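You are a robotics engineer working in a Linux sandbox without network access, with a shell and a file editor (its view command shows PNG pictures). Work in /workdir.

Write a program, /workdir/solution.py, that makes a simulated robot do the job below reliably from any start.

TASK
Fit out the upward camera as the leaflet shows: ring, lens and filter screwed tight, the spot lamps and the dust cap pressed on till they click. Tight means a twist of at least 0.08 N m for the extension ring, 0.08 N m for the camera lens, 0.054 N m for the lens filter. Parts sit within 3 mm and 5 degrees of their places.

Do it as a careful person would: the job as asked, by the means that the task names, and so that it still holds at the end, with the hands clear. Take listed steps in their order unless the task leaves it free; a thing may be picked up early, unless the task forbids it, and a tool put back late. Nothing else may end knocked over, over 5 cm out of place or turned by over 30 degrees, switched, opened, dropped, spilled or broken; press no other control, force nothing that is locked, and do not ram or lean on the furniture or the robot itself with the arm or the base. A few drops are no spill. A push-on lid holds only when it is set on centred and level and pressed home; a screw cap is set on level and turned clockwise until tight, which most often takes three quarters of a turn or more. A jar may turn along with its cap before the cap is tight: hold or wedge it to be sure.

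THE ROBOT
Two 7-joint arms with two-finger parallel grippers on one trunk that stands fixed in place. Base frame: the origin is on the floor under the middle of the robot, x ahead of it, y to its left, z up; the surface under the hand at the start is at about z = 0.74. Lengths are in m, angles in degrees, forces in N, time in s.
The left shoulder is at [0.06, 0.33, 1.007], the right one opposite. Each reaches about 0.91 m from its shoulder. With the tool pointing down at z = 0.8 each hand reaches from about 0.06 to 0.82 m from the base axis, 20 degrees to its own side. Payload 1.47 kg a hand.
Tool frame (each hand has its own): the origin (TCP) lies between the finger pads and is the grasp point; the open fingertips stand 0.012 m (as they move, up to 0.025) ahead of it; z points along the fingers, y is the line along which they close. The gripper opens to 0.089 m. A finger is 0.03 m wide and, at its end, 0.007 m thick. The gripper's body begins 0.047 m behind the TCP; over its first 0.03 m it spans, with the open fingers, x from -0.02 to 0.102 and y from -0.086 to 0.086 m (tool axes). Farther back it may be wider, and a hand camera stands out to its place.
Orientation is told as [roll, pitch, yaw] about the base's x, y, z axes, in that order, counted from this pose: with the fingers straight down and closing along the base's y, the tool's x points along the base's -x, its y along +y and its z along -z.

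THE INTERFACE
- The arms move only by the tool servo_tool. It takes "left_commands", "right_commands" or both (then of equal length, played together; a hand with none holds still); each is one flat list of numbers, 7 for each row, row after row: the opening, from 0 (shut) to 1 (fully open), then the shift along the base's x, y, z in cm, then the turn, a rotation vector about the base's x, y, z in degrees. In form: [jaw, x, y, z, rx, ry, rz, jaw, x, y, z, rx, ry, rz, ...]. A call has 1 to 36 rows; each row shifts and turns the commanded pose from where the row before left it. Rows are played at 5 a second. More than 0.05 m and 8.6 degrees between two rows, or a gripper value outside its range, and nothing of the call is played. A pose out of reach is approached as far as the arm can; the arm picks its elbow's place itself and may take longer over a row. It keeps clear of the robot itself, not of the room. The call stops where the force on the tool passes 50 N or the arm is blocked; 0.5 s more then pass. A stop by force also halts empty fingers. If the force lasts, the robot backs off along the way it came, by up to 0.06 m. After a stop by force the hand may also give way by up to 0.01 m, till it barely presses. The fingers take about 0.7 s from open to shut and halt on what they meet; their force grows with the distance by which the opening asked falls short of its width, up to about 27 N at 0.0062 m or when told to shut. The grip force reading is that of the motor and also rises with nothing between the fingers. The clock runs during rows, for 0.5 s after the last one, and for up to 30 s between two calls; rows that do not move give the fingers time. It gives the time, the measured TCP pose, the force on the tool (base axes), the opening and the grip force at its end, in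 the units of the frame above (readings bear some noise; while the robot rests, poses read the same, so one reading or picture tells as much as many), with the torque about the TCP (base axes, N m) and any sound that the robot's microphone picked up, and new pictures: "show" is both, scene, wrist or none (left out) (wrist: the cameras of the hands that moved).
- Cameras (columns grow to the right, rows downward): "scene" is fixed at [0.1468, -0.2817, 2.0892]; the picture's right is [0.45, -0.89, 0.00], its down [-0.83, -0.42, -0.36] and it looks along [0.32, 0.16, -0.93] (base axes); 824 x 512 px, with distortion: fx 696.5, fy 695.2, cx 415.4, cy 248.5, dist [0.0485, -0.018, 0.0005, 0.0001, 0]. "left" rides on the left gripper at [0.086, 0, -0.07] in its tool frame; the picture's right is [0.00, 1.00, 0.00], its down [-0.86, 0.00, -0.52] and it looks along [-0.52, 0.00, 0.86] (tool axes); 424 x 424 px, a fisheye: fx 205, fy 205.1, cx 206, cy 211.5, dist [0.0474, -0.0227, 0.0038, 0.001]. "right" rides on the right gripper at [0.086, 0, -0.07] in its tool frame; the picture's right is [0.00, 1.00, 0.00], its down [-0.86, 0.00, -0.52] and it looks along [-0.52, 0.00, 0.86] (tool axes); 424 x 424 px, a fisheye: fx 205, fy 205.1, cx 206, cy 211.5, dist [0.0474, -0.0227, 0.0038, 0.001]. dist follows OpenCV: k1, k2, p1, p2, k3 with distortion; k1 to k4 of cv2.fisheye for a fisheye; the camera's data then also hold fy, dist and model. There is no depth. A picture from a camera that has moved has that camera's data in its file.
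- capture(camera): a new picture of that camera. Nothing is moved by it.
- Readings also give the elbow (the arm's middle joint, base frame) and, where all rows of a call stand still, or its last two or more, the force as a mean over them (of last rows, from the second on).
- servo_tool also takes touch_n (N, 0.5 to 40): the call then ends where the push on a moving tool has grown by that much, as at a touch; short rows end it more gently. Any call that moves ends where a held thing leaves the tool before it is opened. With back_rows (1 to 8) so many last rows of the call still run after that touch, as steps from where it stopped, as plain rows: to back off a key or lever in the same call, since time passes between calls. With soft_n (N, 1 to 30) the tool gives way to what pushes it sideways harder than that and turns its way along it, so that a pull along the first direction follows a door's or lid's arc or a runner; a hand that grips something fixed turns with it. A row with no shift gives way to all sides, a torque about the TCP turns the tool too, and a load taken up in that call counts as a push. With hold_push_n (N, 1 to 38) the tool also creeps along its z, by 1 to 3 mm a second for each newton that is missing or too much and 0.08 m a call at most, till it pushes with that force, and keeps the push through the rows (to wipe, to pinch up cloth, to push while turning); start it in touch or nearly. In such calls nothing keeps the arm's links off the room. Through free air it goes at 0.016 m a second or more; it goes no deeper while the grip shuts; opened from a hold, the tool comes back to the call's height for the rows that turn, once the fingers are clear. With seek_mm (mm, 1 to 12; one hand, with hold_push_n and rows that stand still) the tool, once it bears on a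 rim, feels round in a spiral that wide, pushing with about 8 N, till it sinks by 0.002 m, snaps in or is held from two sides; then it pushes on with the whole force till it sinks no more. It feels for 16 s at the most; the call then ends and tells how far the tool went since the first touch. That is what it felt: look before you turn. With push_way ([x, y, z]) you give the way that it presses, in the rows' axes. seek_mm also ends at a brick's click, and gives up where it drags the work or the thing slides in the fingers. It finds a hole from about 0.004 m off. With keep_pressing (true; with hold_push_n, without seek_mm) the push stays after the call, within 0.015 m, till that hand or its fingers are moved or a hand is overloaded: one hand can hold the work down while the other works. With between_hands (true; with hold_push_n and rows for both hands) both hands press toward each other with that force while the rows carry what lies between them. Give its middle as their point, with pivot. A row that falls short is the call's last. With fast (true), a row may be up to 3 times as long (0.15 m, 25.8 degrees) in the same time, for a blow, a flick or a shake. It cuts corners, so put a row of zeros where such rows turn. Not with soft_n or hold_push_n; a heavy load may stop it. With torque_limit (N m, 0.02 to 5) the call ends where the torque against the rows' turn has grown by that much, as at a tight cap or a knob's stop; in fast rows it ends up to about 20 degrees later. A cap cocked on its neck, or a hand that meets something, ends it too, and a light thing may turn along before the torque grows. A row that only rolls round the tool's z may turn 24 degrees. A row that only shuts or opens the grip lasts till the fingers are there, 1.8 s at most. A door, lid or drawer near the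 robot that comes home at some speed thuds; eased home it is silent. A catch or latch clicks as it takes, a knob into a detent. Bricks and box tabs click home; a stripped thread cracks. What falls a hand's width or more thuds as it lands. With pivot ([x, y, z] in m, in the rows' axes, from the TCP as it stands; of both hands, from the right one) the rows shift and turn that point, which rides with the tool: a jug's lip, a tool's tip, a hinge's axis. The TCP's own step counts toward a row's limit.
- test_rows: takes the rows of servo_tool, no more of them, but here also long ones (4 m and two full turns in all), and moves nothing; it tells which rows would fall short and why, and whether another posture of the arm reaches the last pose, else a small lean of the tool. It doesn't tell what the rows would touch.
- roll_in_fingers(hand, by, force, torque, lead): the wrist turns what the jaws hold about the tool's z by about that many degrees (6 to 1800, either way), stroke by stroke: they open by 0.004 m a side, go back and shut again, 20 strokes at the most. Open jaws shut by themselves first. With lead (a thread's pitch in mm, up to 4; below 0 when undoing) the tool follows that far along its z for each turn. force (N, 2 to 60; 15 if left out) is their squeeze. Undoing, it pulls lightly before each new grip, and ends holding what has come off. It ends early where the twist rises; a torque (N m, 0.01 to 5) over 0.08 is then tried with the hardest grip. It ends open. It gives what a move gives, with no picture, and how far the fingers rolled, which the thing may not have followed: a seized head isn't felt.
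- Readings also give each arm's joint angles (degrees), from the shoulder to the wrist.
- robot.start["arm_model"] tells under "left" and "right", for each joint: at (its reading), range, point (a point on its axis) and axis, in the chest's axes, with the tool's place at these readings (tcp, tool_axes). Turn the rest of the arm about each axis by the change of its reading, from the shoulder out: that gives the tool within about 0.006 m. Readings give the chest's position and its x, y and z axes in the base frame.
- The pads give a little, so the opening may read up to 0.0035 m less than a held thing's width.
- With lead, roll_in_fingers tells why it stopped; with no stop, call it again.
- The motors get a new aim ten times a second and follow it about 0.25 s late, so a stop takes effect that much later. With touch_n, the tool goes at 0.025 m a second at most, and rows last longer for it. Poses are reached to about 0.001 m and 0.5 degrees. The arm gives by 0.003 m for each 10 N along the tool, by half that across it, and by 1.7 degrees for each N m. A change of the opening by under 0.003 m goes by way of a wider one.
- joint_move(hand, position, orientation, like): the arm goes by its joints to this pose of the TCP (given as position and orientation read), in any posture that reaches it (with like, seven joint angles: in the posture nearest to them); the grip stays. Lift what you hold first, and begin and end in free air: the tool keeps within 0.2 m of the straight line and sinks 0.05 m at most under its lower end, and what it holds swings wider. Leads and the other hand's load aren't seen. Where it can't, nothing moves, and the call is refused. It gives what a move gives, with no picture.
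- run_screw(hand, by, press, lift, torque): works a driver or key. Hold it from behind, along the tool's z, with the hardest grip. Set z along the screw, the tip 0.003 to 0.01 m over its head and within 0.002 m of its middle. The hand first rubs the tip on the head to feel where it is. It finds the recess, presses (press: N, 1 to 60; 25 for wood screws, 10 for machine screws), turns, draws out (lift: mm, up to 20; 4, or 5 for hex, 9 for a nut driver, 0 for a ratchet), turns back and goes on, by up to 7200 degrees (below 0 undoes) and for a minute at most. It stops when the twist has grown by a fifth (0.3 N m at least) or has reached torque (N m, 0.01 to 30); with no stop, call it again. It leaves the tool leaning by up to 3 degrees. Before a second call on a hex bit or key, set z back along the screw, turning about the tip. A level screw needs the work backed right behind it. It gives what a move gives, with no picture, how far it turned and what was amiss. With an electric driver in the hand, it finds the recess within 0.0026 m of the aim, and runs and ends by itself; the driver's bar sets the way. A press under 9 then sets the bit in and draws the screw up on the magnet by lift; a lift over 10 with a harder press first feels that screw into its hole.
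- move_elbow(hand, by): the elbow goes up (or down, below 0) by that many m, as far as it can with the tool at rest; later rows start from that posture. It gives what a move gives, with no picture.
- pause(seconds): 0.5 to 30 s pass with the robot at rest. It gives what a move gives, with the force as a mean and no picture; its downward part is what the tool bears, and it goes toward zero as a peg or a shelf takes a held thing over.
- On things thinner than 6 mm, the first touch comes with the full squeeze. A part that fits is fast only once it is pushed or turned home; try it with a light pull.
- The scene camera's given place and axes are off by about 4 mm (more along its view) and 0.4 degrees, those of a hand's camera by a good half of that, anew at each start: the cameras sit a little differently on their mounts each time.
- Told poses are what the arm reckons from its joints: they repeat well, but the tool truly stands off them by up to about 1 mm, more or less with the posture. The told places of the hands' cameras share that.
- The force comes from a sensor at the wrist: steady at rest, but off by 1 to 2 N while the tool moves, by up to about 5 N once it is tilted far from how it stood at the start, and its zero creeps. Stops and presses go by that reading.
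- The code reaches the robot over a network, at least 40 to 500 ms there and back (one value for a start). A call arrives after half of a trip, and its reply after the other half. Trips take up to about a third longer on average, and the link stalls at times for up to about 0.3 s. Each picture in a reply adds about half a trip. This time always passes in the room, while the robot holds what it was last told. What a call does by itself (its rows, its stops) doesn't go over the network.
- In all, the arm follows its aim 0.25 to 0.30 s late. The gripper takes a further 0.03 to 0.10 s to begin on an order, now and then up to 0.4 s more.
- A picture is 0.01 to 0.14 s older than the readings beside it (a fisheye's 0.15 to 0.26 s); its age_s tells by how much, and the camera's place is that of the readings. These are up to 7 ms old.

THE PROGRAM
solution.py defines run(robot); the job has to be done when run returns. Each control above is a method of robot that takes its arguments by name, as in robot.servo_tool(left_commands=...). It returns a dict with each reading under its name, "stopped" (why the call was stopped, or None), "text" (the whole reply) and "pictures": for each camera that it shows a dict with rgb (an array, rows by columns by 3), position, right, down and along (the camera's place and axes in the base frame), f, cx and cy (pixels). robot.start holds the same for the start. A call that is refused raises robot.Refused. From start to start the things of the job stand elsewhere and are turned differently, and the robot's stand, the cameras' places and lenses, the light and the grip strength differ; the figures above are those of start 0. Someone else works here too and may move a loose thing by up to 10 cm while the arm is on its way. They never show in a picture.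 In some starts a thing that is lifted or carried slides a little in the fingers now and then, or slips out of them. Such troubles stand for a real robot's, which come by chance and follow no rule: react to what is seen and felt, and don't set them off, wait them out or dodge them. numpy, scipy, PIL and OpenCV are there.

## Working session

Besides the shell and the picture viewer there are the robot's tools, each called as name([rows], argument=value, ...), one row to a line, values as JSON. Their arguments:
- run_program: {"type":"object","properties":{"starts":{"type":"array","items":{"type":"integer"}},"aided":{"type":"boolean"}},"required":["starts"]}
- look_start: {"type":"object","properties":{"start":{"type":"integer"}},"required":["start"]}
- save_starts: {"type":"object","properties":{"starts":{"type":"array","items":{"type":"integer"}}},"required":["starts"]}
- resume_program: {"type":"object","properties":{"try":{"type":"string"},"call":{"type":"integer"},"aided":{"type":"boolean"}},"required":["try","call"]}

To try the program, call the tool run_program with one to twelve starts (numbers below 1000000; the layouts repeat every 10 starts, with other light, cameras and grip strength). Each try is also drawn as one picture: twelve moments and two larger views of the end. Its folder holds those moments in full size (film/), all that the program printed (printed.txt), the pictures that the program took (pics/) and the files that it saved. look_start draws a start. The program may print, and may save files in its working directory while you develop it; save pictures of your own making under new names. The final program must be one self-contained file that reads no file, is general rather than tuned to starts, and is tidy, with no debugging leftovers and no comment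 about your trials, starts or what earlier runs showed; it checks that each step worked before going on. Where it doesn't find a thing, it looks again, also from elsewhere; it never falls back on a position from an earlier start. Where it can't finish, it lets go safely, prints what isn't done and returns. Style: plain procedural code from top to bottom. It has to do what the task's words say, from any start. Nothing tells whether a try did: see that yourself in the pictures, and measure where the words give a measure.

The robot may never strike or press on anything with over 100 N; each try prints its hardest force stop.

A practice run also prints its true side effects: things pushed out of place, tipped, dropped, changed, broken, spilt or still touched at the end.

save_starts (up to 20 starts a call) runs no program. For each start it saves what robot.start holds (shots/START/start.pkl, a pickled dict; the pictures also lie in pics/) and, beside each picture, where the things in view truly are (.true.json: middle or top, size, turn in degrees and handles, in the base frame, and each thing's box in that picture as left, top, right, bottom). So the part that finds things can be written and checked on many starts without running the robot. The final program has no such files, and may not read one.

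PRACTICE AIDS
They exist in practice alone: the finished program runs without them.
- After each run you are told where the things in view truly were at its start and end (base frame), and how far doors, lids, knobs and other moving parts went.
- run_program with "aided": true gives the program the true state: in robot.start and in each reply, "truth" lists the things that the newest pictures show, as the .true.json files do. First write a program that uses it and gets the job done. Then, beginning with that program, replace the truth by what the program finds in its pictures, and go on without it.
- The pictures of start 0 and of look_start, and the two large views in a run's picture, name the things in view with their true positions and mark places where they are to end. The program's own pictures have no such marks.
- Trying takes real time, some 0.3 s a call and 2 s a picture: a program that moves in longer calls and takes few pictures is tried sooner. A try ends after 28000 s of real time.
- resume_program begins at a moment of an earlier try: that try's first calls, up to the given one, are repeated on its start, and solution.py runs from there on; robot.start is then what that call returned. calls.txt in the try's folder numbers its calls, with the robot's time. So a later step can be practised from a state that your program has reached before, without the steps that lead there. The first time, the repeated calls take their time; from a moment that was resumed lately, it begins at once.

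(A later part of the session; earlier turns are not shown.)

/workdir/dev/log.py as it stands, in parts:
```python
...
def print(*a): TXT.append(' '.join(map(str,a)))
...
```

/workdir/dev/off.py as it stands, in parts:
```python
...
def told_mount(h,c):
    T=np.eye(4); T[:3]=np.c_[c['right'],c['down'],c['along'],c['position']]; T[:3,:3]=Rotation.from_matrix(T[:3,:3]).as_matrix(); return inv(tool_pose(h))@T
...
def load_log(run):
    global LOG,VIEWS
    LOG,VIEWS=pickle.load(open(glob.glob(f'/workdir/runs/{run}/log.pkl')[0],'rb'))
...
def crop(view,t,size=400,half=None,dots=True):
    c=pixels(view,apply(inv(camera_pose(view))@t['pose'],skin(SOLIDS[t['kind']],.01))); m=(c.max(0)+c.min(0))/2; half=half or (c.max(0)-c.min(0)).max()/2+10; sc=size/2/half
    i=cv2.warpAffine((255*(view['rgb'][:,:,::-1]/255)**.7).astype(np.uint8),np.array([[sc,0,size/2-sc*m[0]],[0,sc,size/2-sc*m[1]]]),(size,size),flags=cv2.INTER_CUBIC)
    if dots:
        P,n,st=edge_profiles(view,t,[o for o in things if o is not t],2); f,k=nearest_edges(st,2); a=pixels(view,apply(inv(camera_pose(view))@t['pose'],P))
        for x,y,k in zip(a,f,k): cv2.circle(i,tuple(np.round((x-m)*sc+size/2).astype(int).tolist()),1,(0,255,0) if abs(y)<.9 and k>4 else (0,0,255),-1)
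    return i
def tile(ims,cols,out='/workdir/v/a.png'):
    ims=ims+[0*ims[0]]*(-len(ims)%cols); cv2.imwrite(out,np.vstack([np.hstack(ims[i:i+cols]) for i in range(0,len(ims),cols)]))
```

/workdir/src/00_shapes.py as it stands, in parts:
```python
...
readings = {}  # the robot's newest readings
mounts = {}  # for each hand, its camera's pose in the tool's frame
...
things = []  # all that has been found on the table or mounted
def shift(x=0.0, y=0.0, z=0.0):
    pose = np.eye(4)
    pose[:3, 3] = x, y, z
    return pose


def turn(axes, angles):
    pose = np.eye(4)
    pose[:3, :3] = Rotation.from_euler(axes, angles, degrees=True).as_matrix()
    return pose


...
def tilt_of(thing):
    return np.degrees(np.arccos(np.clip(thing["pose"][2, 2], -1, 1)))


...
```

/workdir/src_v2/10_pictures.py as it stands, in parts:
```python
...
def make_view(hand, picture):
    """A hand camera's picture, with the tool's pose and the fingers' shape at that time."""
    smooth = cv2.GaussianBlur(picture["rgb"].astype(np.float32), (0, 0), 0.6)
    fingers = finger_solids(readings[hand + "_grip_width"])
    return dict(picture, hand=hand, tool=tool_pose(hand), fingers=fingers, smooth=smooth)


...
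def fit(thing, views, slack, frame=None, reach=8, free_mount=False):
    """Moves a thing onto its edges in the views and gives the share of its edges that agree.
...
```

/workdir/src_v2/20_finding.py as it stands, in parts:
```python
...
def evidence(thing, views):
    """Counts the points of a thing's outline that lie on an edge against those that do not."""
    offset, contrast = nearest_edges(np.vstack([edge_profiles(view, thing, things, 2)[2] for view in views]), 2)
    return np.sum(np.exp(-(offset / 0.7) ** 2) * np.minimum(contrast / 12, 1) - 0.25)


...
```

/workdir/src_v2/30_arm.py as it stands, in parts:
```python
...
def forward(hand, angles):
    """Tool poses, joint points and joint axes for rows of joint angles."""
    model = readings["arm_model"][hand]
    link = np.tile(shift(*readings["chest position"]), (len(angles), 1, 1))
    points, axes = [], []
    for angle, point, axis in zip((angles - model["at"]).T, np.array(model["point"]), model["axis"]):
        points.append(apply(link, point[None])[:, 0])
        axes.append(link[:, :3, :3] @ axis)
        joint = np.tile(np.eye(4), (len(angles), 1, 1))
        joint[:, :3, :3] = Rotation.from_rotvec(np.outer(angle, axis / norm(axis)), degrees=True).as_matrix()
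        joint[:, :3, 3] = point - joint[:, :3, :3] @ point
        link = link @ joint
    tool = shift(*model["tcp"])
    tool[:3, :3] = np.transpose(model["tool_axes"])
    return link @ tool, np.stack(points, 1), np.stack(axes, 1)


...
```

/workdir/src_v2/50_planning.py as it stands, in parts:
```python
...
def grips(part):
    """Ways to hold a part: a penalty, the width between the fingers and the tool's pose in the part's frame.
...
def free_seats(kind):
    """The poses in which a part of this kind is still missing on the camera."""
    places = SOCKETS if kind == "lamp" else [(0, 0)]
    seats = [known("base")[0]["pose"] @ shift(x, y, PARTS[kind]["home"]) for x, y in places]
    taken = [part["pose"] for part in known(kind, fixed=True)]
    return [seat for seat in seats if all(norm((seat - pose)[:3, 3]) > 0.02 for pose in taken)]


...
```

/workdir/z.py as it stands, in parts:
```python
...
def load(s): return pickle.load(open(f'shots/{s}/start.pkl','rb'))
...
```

View /workdir/runs/033_start113/film.png

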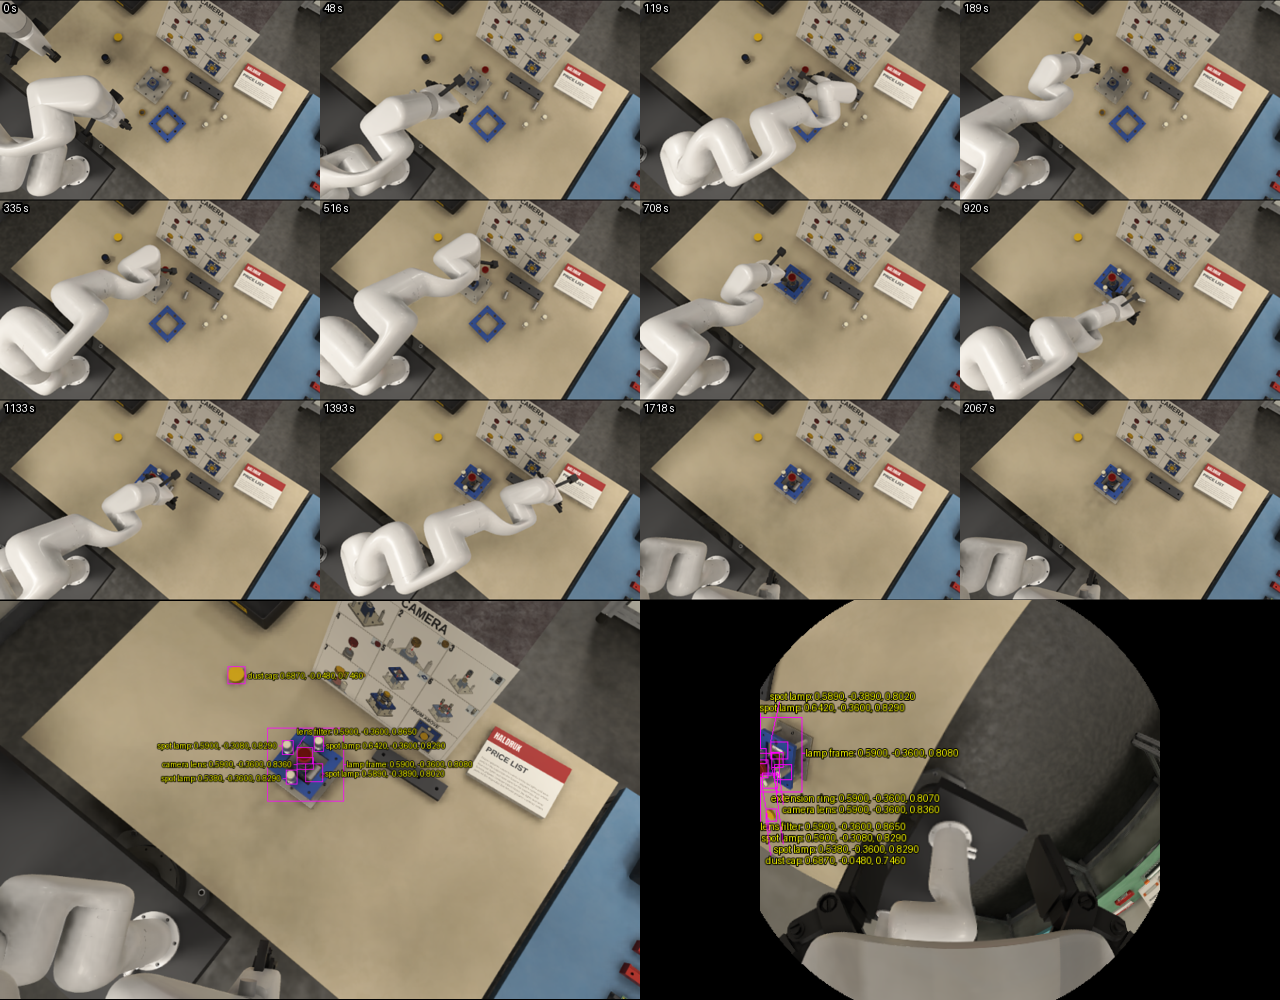

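```bash
cd /workdir && cat runs/033_start113/printed.txt && awk '$2>700 && $2<1330' runs/033_start113/calls.txt | awk '{printf "%s:%s:%s ",$1,$2,substr($4,1,3)}' | fold -w 200; echo; ls runs/033_start113/pics | sed -n '1,8p;170,260p' | tr '\n' ' '
```

```text
The lamp needs another attempt: the right arm was stopped: stopped (right hand): the held thing left the tool; the commanded pose is now the measured one
The lamp needs another attempt: the lamp does not go onto its seat
The lamp could not be put back: there is no clear way for the right arm
Not done: lamp, cap (no loose lamp can be found)
361:700.4:ser 362:701.8:ser 363:703.8:ser 364:706.4:ser 365:707.6:pau 366:707.8:cap 367:725.8:ser 368:728.1:joi 369:730.4:joi 370:732.0:joi 371:733.2:pau 372:733.4:cap 373:736.1:ser 374:737.4:pau 375:
737.6:cap 376:739.9:ser 377:741.0:ser 378:744.2:ser 379:746.6:joi 380:747.8:pau 381:748.1:cap 382:751.5:ser 383:752.7:pau 384:752.9:cap 385:754.3:ser 386:757.9:ser 387:759.1:ser 388:760.3:ser 389:762.
2:ser 390:763.5:pau 391:763.7:cap 392:777.7:ser 393:779.5:joi 394:780.8:pau 395:781.0:cap 396:782.9:ser 397:784.1:pau 398:784.3:cap 399:786.5:ser 400:787.6:ser 401:790.4:ser 402:792.4:joi 403:794.2:jo
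i 404:795.3:joi 405:796.5:pau 406:796.8:cap 407:799.4:ser 408:800.6:pau 409:800.8:cap 410:802.5:ser 411:805.8:ser 412:807.2:ser 413:808.8:ser 414:810.8:ser 415:812.0:pau 416:812.2:cap 417:823.6:ser 41
8:825.1:joi 419:827.0:joi 420:829.7:joi 421:830.9:pau 422:831.2:cap 423:833.7:ser 424:834.9:pau 425:835.1:cap 426:837.2:ser 427:838.4:ser 428:841.4:ser 429:844.1:joi 430:845.5:ser 431:847.6:ser 432:84
8.8:pau 433:849.0:cap 434:850.8:ser 435:852.8:joi 436:854.7:joi 437:855.9:pau 438:856.1:cap 439:857.8:joi 440:859.0:pau 441:859.2:cap 442:861.1:joi 443:862.4:pau 444:862.6:cap 445:864.1:joi 446:865.3:
pau 447:865.5:cap 448:868.2:joi 449:869.4:pau 450:869.6:cap 451:872.1:joi 452:873.3:pau 453:873.5:cap 454:876.2:joi 455:877.5:pau 456:877.7:cap 457:880.1:joi 458:881.4:pau 459:881.6:cap 460:883.5:joi 
461:884.7:pau 462:884.9:cap 463:886.6:joi 464:887.9:pau 465:888.1:cap 466:906.3:ser 467:908.2:joi 468:910.2:joi 469:911.5:pau 470:911.7:cap 471:914.4:joi 472:915.6:pau 473:915.9:cap 474:917.9:joi 475:
919.6:joi 476:920.8:pau 477:921.1:cap 478:924.7:joi 479:927.1:joi 480:928.4:joi 481:929.6:pau 482:929.9:cap 483:932.0:joi 484:934.0:joi 485:935.2:pau 486:935.4:cap 487:937.7:joi 488:938.9:pau 489:939.
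2:cap 490:950.3:ser 491:953.3:joi 492:955.8:joi 493:958.3:joi 494:959.5:pau 495:959.7:cap 496:961.9:joi 497:963.1:pau 498:963.4:cap 499:965.6:joi 500:966.8:pau 501:967.0:cap 502:969.6:joi 503:971.6:jo
i 504:972.8:joi 505:974.0:pau 506:974.2:cap 507:976.5:joi 508:978.2:joi 509:979.5:joi 510:980.8:pau 511:981.0:cap 512:982.9:joi 513:984.5:joi 514:985.6:joi 515:986.8:pau 516:987.0:cap 517:1007.3:ser 5
18:1010.3:joi 519:1012.9:joi 520:1014.1:joi 521:1015.3:pau 522:1015.5:cap 523:1017.5:ser 524:1018.7:pau 525:1018.9:cap 526:1021.0:ser 527:1022.2:ser 528:1025.0:ser 529:1027.9:joi 530:1030.5:joi 531:10
31.8:pau 532:1032.0:cap 533:1034.4:ser 534:1035.7:pau 535:1035.9:cap 536:1037.5:ser 537:1040.4:ser 538:1041.8:ser 539:1043.1:ser 540:1044.5:ser 541:1045.9:ser 542:1047.1:ser 543:1056.3:ser 544:1057.3:
ser 545:1058.7:ser 546:1060.1:ser 547:1061.4:ser 548:1062.8:ser 549:1066.8:ser 550:1068.0:pau 551:1068.2:cap 552:1069.7:ser 553:1070.9:pau 554:1071.1:cap 555:1072.5:ser 556:1075.2:ser 557:1076.6:ser 5
58:1078.0:ser 559:1079.4:ser 560:1080.9:ser 561:1082.0:ser 562:1087.6:ser 563:1088.5:ser 564:1089.9:ser 565:1091.3:ser 566:1092.7:ser 567:1094.0:ser 568:1097.0:ser 569:1103.9:ser 570:1105.9:ser 571:11
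07.1:pau 572:1107.3:cap 573:1109.2:ser 574:1111.7:joi 575:1114.0:joi 576:1115.2:pau 577:1115.4:cap 578:1117.9:joi 579:1119.1:pau 580:1119.3:cap 581:1122.0:joi 582:1123.2:pau 583:1123.5:cap 584:1125.8:
joi 585:1127.0:pau 586:1127.2:cap 587:1129.2:joi 588:1130.5:pau 589:1130.7:cap 590:1133.1:joi 591:1134.3:pau 592:1134.5:cap 593:1137.2:joi 594:1138.4:pau 595:1138.7:cap 596:1140.3:joi 597:1141.5:pau 5
98:1141.8:cap 599:1144.5:joi 600:1145.7:pau 601:1145.9:cap 602:1147.6:joi 603:1148.8:pau 604:1149.1:cap 605:1167.9:ser 606:1170.3:joi 607:1172.2:joi 608:1173.4:pau 609:1173.6:cap 610:1176.0:joi 611:11
77.5:joi 612:1178.8:joi 613:1180.0:pau 614:1180.2:cap 615:1182.7:joi 616:1184.5:joi 617:1185.7:joi 618:1186.9:pau 619:1187.1:cap 620:1189.7:joi 621:1191.8:joi 622:1193.9:joi 623:1195.1:pau 624:1195.3:
cap 625:1197.5:joi 626:1199.2:joi 627:1200.8:joi 628:1202.1:joi 629:1203.3:pau 630:1203.5:cap 631:1205.8:joi 632:1206.9:joi 633:1208.1:pau 634:1208.4:cap 635:1232.3:ser 636:1233.6:joi 637:1234.8:pau 6
38:1235.0:cap 639:1237.0:ser 640:1238.2:pau 641:1238.4:cap 642:1240.5:ser 643:1242.2:ser 644:1245.2:ser 645:1247.1:joi 646:1249.0:joi 647:1250.7:joi 648:1252.0:joi 649:1253.2:pau 650:1253.5:cap 651:12
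56.0:ser 652:1257.2:pau 653:1257.5:cap 654:1258.8:ser 655:1262.2:ser 656:1263.8:ser 657:1265.8:ser 658:1267.0:pau 659:1267.2:cap 660:1278.9:joi 661:1280.6:joi 662:1282.5:joi 663:1284.7:ser 664:1287.2:
joi 665:1290.1:joi 666:1291.3:pau 667:1291.6:cap 668:1294.3:ser 669:1295.5:pau 670:1295.7:cap 671:1297.9:ser 672:1299.0:ser 673:1302.0:ser 674:1304.8:joi 675:1307.3:joi 676:1309.7:joi 677:1310.8:joi 6
78:1312.0:pau 679:1312.2:cap 680:1314.8:ser 681:1316.1:pau 682:1316.3:cap 683:1317.7:ser 684:1321.1:ser 685:1322.5:ser 686:1323.6:ser 687:1325.6:ser 688:1326.8:pau 689:1327.0:cap 
000_left.json 000_left.png 000_right.json 000_right.png 000_scene.json 000_scene.png 011_left.json 011_left.png 400_right.png 403_right.json 403_right.png 412_right.json 412_right.png 418_right.json 418_right.png 421_right.json 421_right.png 428_right.json 428_right.png 431_right.json 431_right.png 438_right.json 438_right.png 442_right.json 442_right.png 445_right.json 445_right.png 454_right.json 454_right.png 457_right.json 457_right.png 464_right.json 464_right.png 471_right.json 471_right.png 474_right.json 474_right.png 482_right.json 482_right.png 487_right.json 487_right.png 490_right.json 490_right.png 493_right.json 493_right.png 496_right.json 496_right.png 499_right.json 499_right.png 502_right.json 502_right.png 506_right.json 506_right.png 509_right.json 509_right.png 512_right.json 512_right.png 515_right.json 515_right.png 520_right.json 520_right.png 523_right.json 523_right.png 528_right.json 528_right.png 533_right.json 533_right.png 537_right.json 537_right.png 540_right.json 540_right.png 546_right.json 546_right.png 549_right.json 549_right.png 552_right.json 552_right.png 558_right.json 558_right.png 563_right.json 563_right.png 568_right.json 568_right.png 574_right.json 574_right.png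 577_right.json 577_right.png 585_right.json 585_right.png 588_right.json 588_right.png 604_right.json 604_right.png 607_right.json 607_right.png 626_right.json 626_right.png 631_right.json 631_right.png 
```

```bash
cd /workdir && cat > dev/cp.py <<'E'
# usage: cp.py run cols scale call,call,...   shows the pictures of capture calls
import sys,glob,cv2,numpy as np,json
run=sys.argv[1]; cols=int(sys.argv[2]); sc=float(sys.argv[3])
caps=[int(l.split()[0]) for l in open(f'runs/{run}/calls.txt') if 'capture' in l]
pics=sorted([p for p in glob.glob(f'runs/{run}/pics/*.png') if not p.split('/')[-1].startswith('000_')],key=lambda p:int(p.split('/')[-1].split('_')[0]))
assert len(caps)==len(pics),(len(caps),len(pics))
ims=[]
for c in sys.argv[4].split(','):
    p=pics[caps.index(int(c))]; im=cv2.imread(p)
    if len(sys.argv)>5:
        x,y,w=map(int,sys.argv[5].split(',')); im=im[y:y+w,x:x+w]
    im=cv2.resize(im,None,fx=sc,fy=sc,interpolation=cv2.INTER_CUBIC); cv2.putText(im,c,(3,16),0,.6,(255,0,255),2); ims.append(im)
    j=json.load(open(p[:-3]+'json')); print(c,p.split('/')[-1],np.round(j['position'],4),np.round(j['along'],2),np.round(j['right'],2))
while len(ims)%cols: ims.append(0*ims[0])
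cv2.imwrite('/tmp/v.png',np.vstack([np.hstack(ims[i:i+cols]) for i in range(0,len(ims),cols)]))
E
python dev/cp.py 033_start113 4 1.5 422,425,433,522,525,532,535,551,554,572,638,650 90,80,240
```

```text
422 471_right.png [ 0.6869 -0.6661  0.9305] [ 0.24  0.02 -0.97] [ 0.08 -1.    0.  ]
425 474_right.png [ 0.6868 -0.6684  0.9109] [ 0.24  0.02 -0.97] [ 0.07 -1.    0.  ]
433 482_right.png [ 0.7715 -0.5732  0.9801] [-0.14  0.73 -0.67] [-0.18 -0.68 -0.71]
522 574_right.png [ 0.6556 -0.6383  0.8301] [-0.31  0.86 -0.4 ] [-0.94 -0.34 -0.  ]
525 577_right.png [ 0.6542 -0.6356  0.8096] [-0.31  0.86 -0.4 ] [-0.94 -0.34 -0.  ]
532 585_right.png [ 0.5967 -0.4411  1.0066] [-0.1   0.39 -0.92] [ 0.97  0.25 -0.  ]
535 588_right.png [ 0.5924 -0.4259  0.9804] [-0.06  0.26 -0.96] [0.97 0.25 0.  ]
551 604_right.png [ 0.5927 -0.4304  0.9809] [-0.06  0.24 -0.97] [0.97 0.26 0.01]
554 607_right.png [ 0.5924 -0.4252  0.9794] [-0.06  0.24 -0.97] [0.97 0.26 0.  ]
572 626_right.png [ 0.594  -0.4313  1.0488] [-0.06  0.24 -0.97] [0.97 0.26 0.01]
638 694_right.png [ 0.6277 -0.4732  0.9262] [-0.01  0.48 -0.88] [1.   0.02 0.  ]
650 706_right.png [ 0.5036 -0.1056  0.8876] [ 0.   -0.52 -0.86] [ 1. -0.  0.]
```

View /tmp/v.png

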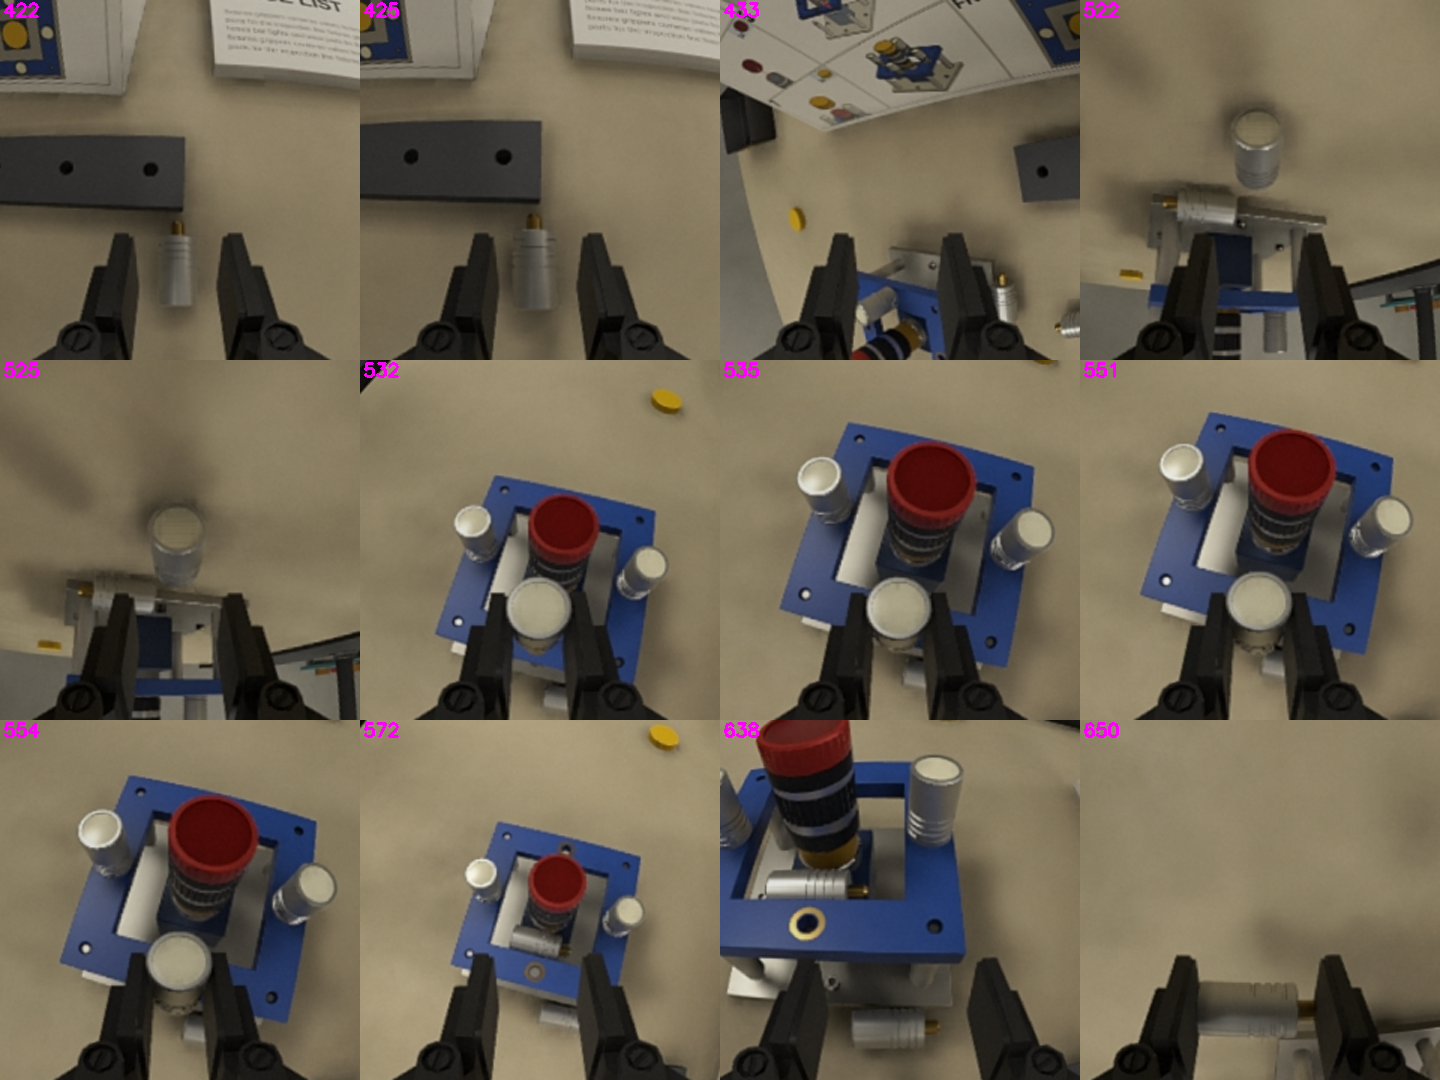

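```bash
cd /workdir && cat > solution.py <<'E'
import numpy as np, pickle
def run(robot):
    s=robot.start
    print({k:v for k,v in s.items() if k.startswith('right') or k=='t'})
    print(s['text'][:600])
    r=robot.capture(camera='right')
    for t in r.get('truth',[]):
        if 'lamp' in str(t.get('name')): print(t)
    pickle.dump((s,r),open('st.pkl','wb'))
E
```

```text
(no output)
```

resume_program(try="033_start113", call=536, aided=true)

```text
start 113: the program ran to its end; ended at 1038 s after 1 calls; force stops 0; side effects: uc spot1 is still touched; picture: runs/034_start113/film.png
truly, at the start (base frame, m): lamp frame middle [0.48, -0.533, 0.746], turned -7.0 degrees; extension ring middle [0.449, -0.404, 0.749], turned -88.0 degrees; camera lens middle [0.55, -0.088, 0.764], turned -67.0 degrees; lens filter middle [0.694, -0.358, 0.747], turned 56.0 degrees; spot lamp middle [0.583, -0.678, 0.763], turned 119.0 degrees; spot lamp middle [0.696, -0.665, 0.751], turned -86.0 degrees; spot lamp middle [0.65, -0.519, 0.751], turned -75.0 degrees; spot lamp middle [0.665, -0.728, 0.763], turned -107.0 degrees; dust cap middle [0.687, -0.048, 0.746], turned 109.0 degrees
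truly, at the end (base frame, m): lamp frame middle [0.59, -0.36, 0.808], turned 0.0 degrees; extension ring middle [0.59, -0.36, 0.807], turned -29.0 degrees; camera lens middle [0.59, -0.36, 0.836], turned -52.0 degrees; lens filter middle [0.59, -0.36, 0.865], turned 101.0 degrees; spot lamp middle [0.642, -0.36, 0.829], turned 150.0 degrees; spot lamp middle [0.591, -0.415, 0.844], turned 87.0 degrees; spot lamp middle [0.628, -0.444, 0.751], turned 92.0 degrees; spot lamp middle [0.538, -0.36, 0.829], turned -77.0 degrees; dust cap middle [0.687, -0.048, 0.746], turned 109.0 degrees; lamp holder middle [0.744, -0.567, 0.748], turned -87.0 degrees; leaflet middle [0.908, -0.412, 0.873], turned -92.0 degrees
{'t': 1037.5, 'right_position': [0.5956, -0.4337, 0.8617], 'right_orientation': [0.1, 46.5, -75.2], 'right_ft_force': [-0.4, 0.6, 0.3], 'right_torque': [-0.12, -0.06, -0.03], 'right_grip_width': 0.0221, 'right_finger_force': 26.2, 'right_joint angles': [-25.3, 45.0, -0.6, 75.0, 34.0, 93.7, -138.9], 'right_elbow': [0.281, -0.435, 1.1769], "right joints allow a turn about the tool's z of": [330.0, -40.0]}
t: 1037.5
left_position: [0.2006, 0.5988, 1.1039]
left_orientation: [0.0, 0.0, -120.1]
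left_ft_force: [0.0, -0.5, 0.1]
left_torque: [0.07, 0.02, 0.02]
left_grip_width: 0.0888
left_finger_force: 0.1
left_joint angles: [-59.7, -33.3, -1.8, 124.6, -1.0, 88.7, -1.3]
left_elbow: [0.0001, 0.2298, 1.2808]
right_position: [0.5956, -0.4337, 0.8617]
right_orientation: [0.1, 46.5, -75.2]
right_ft_force: [-0.4, 0.6, 0.3]
right_torque: [-0.12, -0.06, -0.03]
right_grip_width: 0.0221
right_finger_force: 26.2
right_joint angles: [-25.3, 45.0, -0.6, 75.0, 34.0, 93.7, -138.9]
right_elbow: [0.281, -0.435, 1.1769
{'name': 'lamp frame', 'centre': [0.59, -0.36, 0.808], 'size': [0.128, 0.128, 0.012], 'yaw': 0.0, 'tilt': 0, 'foot_top_z': [0.802, 0.814]}
{'name': 'spot lamp', 'centre': [0.642, -0.36, 0.829], 'size': [0.022, 0.022, 0.047], 'yaw': 150.0, 'tilt': 0, 'foot_top_z': [0.805, 0.852]}
{'name': 'spot lamp', 'centre': [0.591, -0.415, 0.844], 'size': [0.022, 0.022, 0.047], 'yaw': 87.0, 'tilt': 8, 'foot_top_z': [0.818, 0.869]}
{'name': 'spot lamp', 'centre': [0.628, -0.444, 0.751], 'size': [0.022, 0.022, 0.047], 'yaw': 92.0, 'tilt': 90, 'foot_top_z': [0.739, 0.763]}
{'name': 'spot lamp', 'centre': [0.538, -0.36, 0.829], 'size': [0.022, 0.022, 0.047], 'yaw': -77.0, 'tilt': 0, 'foot_top_z': [0.805, 0.852]}
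{'name': 'lamp holder', 'centre': [0.744, -0.567, 0.748], 'size': [0.196, 0.044, 0.016], 'yaw': -87.0, 'tilt': 0, 'foot_top_z': [0.74, 0.755]}
```

```bash
cd /workdir && cp final_v2.py solution.py && cat dev/off.py && cat runs/033_start113/pics/585_right.json && ls runs | tr '\n' ' ' && ls runs/*/log.pkl | wc -l && tail -n 40 dev/t21.py
```

```text
import glob,pickle,time,sys
for f in sorted(glob.glob('/workdir/src/*.py')): exec(compile(open(f).read(),f,'exec'))
np.set_printoptions(precision=4,suppress=True,linewidth=170)
def told_mount(h,c):
    T=np.eye(4); T[:3]=np.c_[c['right'],c['down'],c['along'],c['position']]; T[:3,:3]=Rotation.from_matrix(T[:3,:3]).as_matrix(); return inv(tool_pose(h))@T
def load_survey(s):
    V=pickle.load(open(f'/workdir/runs/010_start{s}/survey.pkl','rb')); T={}; views=[]; things.clear()
    for v in V:
        for t in v[3]: T[(t['name'],tuple(np.round(t['centre'][:2],2)))]=t
        if v[0]=='scene': continue
        readings.update(v[1]); mounts[v[0]]=told_mount(v[0],v[2]); views.append(make_view(v[0],v[2]))
    return views,list(T.values())
def draw(view,ths,sc=3,gamma=0.75):
    i=cv2.resize((255*(view['rgb'][:,:,::-1]/255)**gamma).astype(np.uint8),None,fx=sc,fy=sc,interpolation=cv2.INTER_CUBIC)
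    for t in ths:
        P,f,n,c=match_edges(view,t,[o for o in ths if o is not t],2); a=pixels(view,apply(inv(camera_pose(view))@t['pose'],P))
        for x,y,k in zip(a,f,c): cv2.circle(i,tuple(np.round((x+.5)*sc-.5).astype(int).tolist()),1,(0,255,0) if abs(y)<.9 and k>4 else (0,0,255),-1)
    return i
def load_log(run):
    global LOG,VIEWS
    LOG,VIEWS=pickle.load(open(glob.glob(f'/workdir/runs/{run}/log.pkl')[0],'rb'))
def get_view(i):
    h,r,p,tr=VIEWS[i]; readings.update(r); v=make_view(h,dict(p,rgb=cv2.imdecode(p['rgb'],1))); v['truth']=tr; v['id']=i; return v
def restore(i):
    e=LOG[i]; mounts.update(e['mounts']); things[:]=[dict(t) for t in e.get('others',e.get('things'))]
    return e,[get_view(k) for k in e['views']]
def crop(view,t,size=400,half=None,dots=True):
    c=pixels(view,apply(inv(camera_pose(view))@t['pose'],skin(SOLIDS[t['kind']],.01))); m=(c.max(0)+c.min(0))/2; half=half or (c.max(0)-c.min(0)).max()/2+10; sc=size/2/half
    i=cv2.warpAffine((255*(view['rgb'][:,:,::-1]/255)**.7).astype(np.uint8),np.array([[sc,0,size/2-sc*m[0]],[0,sc,size/2-sc*m[1]]]),(size,size),flags=cv2.INTER_CUBIC)
    if dots:
        P,n,st=edge_profiles(view,t,[o for o in things if o is not t],2); f,k=nearest_edges(st,2); a=pixels(view,apply(inv(camera_pose(view))@t['pose'],P))
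        for x,y,k in zip(a,f,k): cv2.circle(i,tuple(np.round((x-m)*sc+size/2).astype(int).tolist()),1,(0,255,0) if abs(y)<.9 and k>4 else (0,0,255),-1)
    return i
def tile(ims,cols,out='/workdir/v/a.png'):
    ims=ims+[0*ims[0]]*(-len(ims)%cols); cv2.imwrite(out,np.vstack([np.hstack(ims[i:i+cols]) for i in range(0,len(ims),cols)]))
{"position": [0.5967, -0.4411, 1.0066], "right": [0.9674, 0.2532, -0.0014], "down": [0.2312, -0.8857, -0.4025], "along": [-0.1032, 0.3891, -0.9154], "f": 205.0, "cx": 206.0, "cy": 211.5, "fy": 205.1, "dist": [0.0474, -0.0227, 0.0038, 0.001], "model": "fisheye", "age_s": 0.213}002_start1 003_start4 004_start4 005_start4 006_start4 007_start4 008_start4 009_start4 010_start16 010_start20 010_start21 010_start22 010_start23 010_start24 010_start25 010_start26 010_start27 010_start28 010_start29 010_start31 011_start1 012_start4 013_start4 014_start4 015_start4 016_start4 017_start0 017_start1 017_start14 017_start2 017_start3 017_start5 017_start6 017_start7 017_start8 017_start9 018_start7 019_start3 020_start7 021_start11 021_start13 021_start17 021_start36 022_start4 023_start4 024_start40 024_start41 024_start42 024_start43 024_start44 024_start45 024_start46 024_start47 024_start48 024_start49 024_start51 024_start53 025_start50 025_start52 025_start54 025_start57 025_start58 025_start59 026_start40 026_start42 027_start42 028_start60 028_start62 028_start63 028_start64 028_start65 028_start66 029_start42 030_start100 030_start101 030_start102 030_start103 030_start104 030_start105 030_start106 030_start107 030_start108 030_start109 031_start70 031_start71 031_start72 031_start74 031_start77 031_start78 032_start71 033_start110 033_start111 033_start112 033_start113 033_start114 033_start115 033_start116 033_start117 033_start118 033_start119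 034_start113 52
exec(open('dev/off.py').read())
import collections
D=[]
for run in sorted(glob.glob('runs/024_start4[3569]')+glob.glob('runs/028_start6[36]')+glob.glob('runs/031_*')):
    load_log(run[5:]); prev=-9
    for i,e in enumerate(LOG):
        if e['what']=='fit' and e['thing']['kind']=='lamp' and len(e['a'])>1 and e['a'][0][0]>.001:
            first=i-prev>3; prev=i
            if not first: continue
            e,vs=restore(i); g=inv(e['thing']['pose'])@vs[0]['tool']; lean=round(np.degrees(np.arctan2(g[0,2],-g[2,2]))/5)*5
            D.append((lean,e,vs,dict(mounts),things[:]))
for top,tip,foot in [(.0468,0,PIN),(.046,0,PIN),(.046,.0006,PIN),(.046,.0006,.0092),(.0456,.0006,.0092),(.0463,.0008,.0093)][int(sys.argv[1])::2]:
    OUTLINES['lamp']=[cylinder(.0105,foot,top),cylinder(.004,tip,PIN),circle(.009,.0468)]; S=collections.defaultdict(list)
    for lean,e,vs,m,th in D:
        mounts.update(m); things[:]=th; t=dict(e['thing']); q=fit(t,vs,*e['a'],**e['k']); k=fit(dict(e['thing']),vs,[0.0003, 0.0001, 0.0003, 0.05, 0.3, 0.1],e['a'][1])
        S[-45 if -60<lean<0 else 0 if 0<=lean<25 else 50 if 25<=lean<70 else 90].append(np.r_[k,q,(inv(e['thing']['pose'])@t['pose'])[[0,2],3]*1000])
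    print(top,tip,foot,' | '.join('%d n%d kept %.2f slid %.2f x %.1f±%.1f z %.1f'%(l,len(v),*np.median(v,0)[:3],np.std(v,0)[2],np.median(v,0)[3]) for l,v in sorted(S.items()) if l!=90),flush=True)
```

```bash
cd /workdir && cat > dev/raw.py <<'E'
exec(open('/workdir/dev/off.py').read())
import json
def raw_run(run):
    global CAPS,PICS,NOM
    CAPS=[int(l.split()[0]) for l in open(f'runs/{run}/calls.txt') if 'capture' in l]
    PICS=sorted([p for p in glob.glob(f'runs/{run}/pics/*.png') if not p.split('/')[-1].startswith('000_')],key=lambda p:int(p.split('/')[-1].split('_')[0]))
def cam_of(c):
    T=np.eye(4); T[:3]=np.c_[c['right'],c['down'],c['along'],c['position']]; T[:3,:3]=Rotation.from_matrix(T[:3,:3]).as_matrix(); return T
load_log('024_start43'); NOM={}
for h,r,p,tr in VIEWS:
    if h not in NOM: readings.update(r); NOM[h]=told_mount(h,p)
def raw_view(call,width):
    p=PICS[CAPS.index(call)]; h=p[:-4].split('_')[-1]; c=json.load(open(p[:-3]+'json')); c['rgb']=cv2.imread(p)[:,:,::-1].copy()
    readings[h+'_grip_width']=width; v=make_view(h,c); v['tool']=cam_of(c)@inv(NOM[h]); return v
E
cat > dev/u1.py <<'E'
exec(open('dev/raw.py').read())
raw_run('033_start113'); mounts.update(NOM)
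vs=[raw_view(c,.089) for c in CAPS[8:20]]; print([v['hand'] for v in vs])
base=dict(kind='base',pose=shift(.59,-.36,.74),fixed=True); things[:]=[base]
print(fit(base,[v for v in vs if v['hand']=='right'],[0.005, 0.005, 0.001, 0.1, 0.1, 3],free_mount=True),base['pose'][:3,3])
for k in ('ring','lens','filter','frame'): things.append(dict(kind=k,pose=free_seats(k)[0],fixed=True))
pickle.dump((dict(mounts),things),open('/tmp/m113.pkl','wb'))
ims=[]
lying=dict(kind='lamp',pose=turn('y',90))
G={round(np.degrees(np.arctan2(g[0,2],-g[2,2]))):g for _,w,g in grips(lying) if w<.03}; print(list(G))
for c in (532,535,551,554):
    v=raw_view(c,.0221); pads=v['tool']@shift(z=.015); p0=v['tool']@inv(G[-55])
    kept=dict(kind='lamp',pose=p0); slid=dict(kept)
    a=fit(kept,[v],[0.0003, 0.0001, 0.0003, 0.05, 0.3, 0.1],pads); b=fit(slid,[v],[0.002, 0.0002, 0.003, 0.1, 4, 0.2],pads,reach=16)
    d=inv(p0)@slid['pose']; print(c,'kept %.2f slid %.2f'%(a,b),'ev %.1f %.1f'%(evidence(kept,[v]),evidence(slid,[v])),d[:3,3]*1000,Rotation.from_matrix(d[:3,:3]).as_rotvec(degrees=True),'nominal middle',(p0@[0,0,.0234,1])[:3],tilt_of(kept))
    ims+=[crop(v,kept,330,45,False),crop(v,kept,330,45),crop(v,slid,330,45)]
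tile([ims[i+3*j] for i in range(3) for j in range(4)],4,'/tmp/v.png')
E
python dev/u1.py
```

```text
['right', 'right', 'right', 'right', 'right', 'right', 'left', 'left', 'left', 'left', 'left', 'left']
0.8349328214971209 [ 0.5901 -0.3617  0.7403]
[45, 55, 65, -35, -45, -55, 80, 90, 100, -80, -90, -100]
532 kept 0.52 slid 0.48 ev 15.3 15.6 [-1.3053 -0.0509  0.0007] [ 0.0079 -0.027   0.0063] nominal middle [ 0.5886 -0.4115  0.8826] 109.83365270556224
535 kept 0.49 slid 0.47 ev 13.5 10.9 [ 0.4529 -0.0618 -0.0534] [ 0.0115 -0.2707  0.0086] nominal middle [ 0.5894 -0.414   0.8533] 101.43234847194648
551 kept 0.45 slid 0.42 ev 11.5 10.0 [ 0.6019 -0.0506 -2.1295] [ 0.0053 -0.6919  0.005 ] nominal middle [ 0.5911 -0.4203  0.8536] 100.46943031495603
554 kept 0.52 slid 0.47 ev 11.8 9.3 [ 0.0226 -0.0486 -2.3235] [-0.0003 -1.1608  0.0021] nominal middle [ 0.5899 -0.4159  0.852 ] 100.24165461821833
```

View /tmp/v.png

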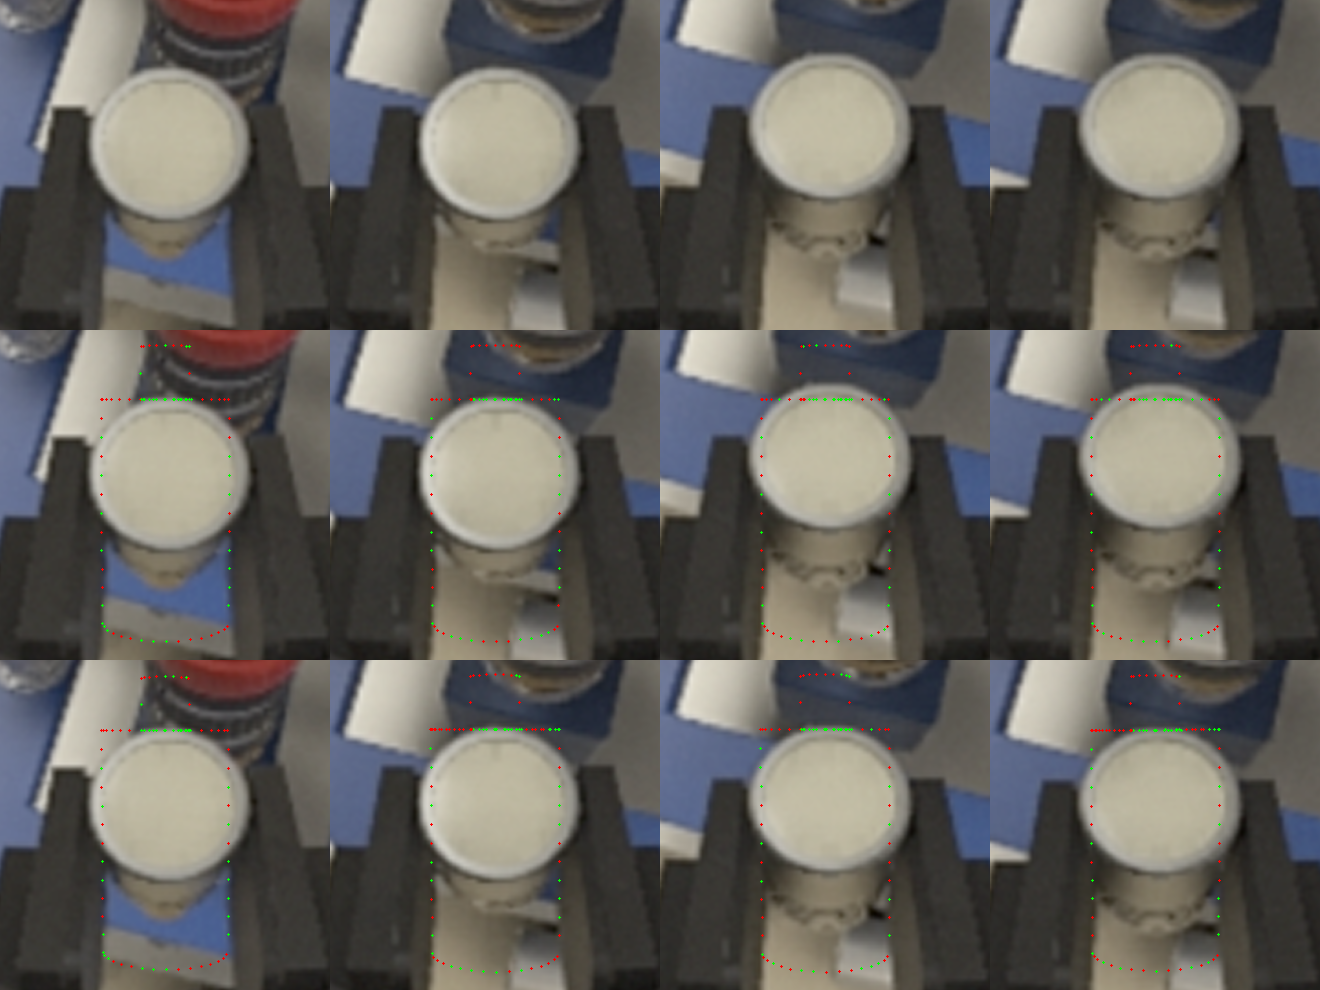

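```bash
cd /workdir && sed -i 's/G\[-55\]/G[55]/' dev/u1.py && python dev/u1.py
```

```text
['right', 'right', 'right', 'right', 'right', 'right', 'left', 'left', 'left', 'left', 'left', 'left']
0.8349328214971209 [ 0.5901 -0.3617  0.7403]
[45, 55, 65, -35, -45, -55, 80, 90, 100, -80, -90, -100]
532 kept 0.72 slid 0.86 ev 27.5 29.2 [ 6.532  -0.1225  0.9082] [ 0.0242 -8.4699 -0.0171] nominal middle [ 0.5891 -0.4135  0.8796] 0.2245837033740686
535 kept 0.71 slid 0.86 ev 27.3 33.0 [ 6.551  -0.0862  0.8903] [ 0.0151 -8.4663 -0.0111] nominal middle [ 0.5901 -0.4164  0.8506] 8.60306820155661
551 kept 0.51 slid 0.70 ev 6.2 26.0 [ 1.906  -0.2852  0.6365] [ 0.0424  0.4953 -0.0343] nominal middle [ 0.5917 -0.4228  0.851 ] 9.634411201636562
554 kept 0.45 slid 0.52 ev 5.6 14.0 [ 1.7522 -0.1289  3.158 ] [ 0.0074 -1.0959 -0.0097] nominal middle [ 0.5906 -0.4183  0.8495] 9.807372745147154
```

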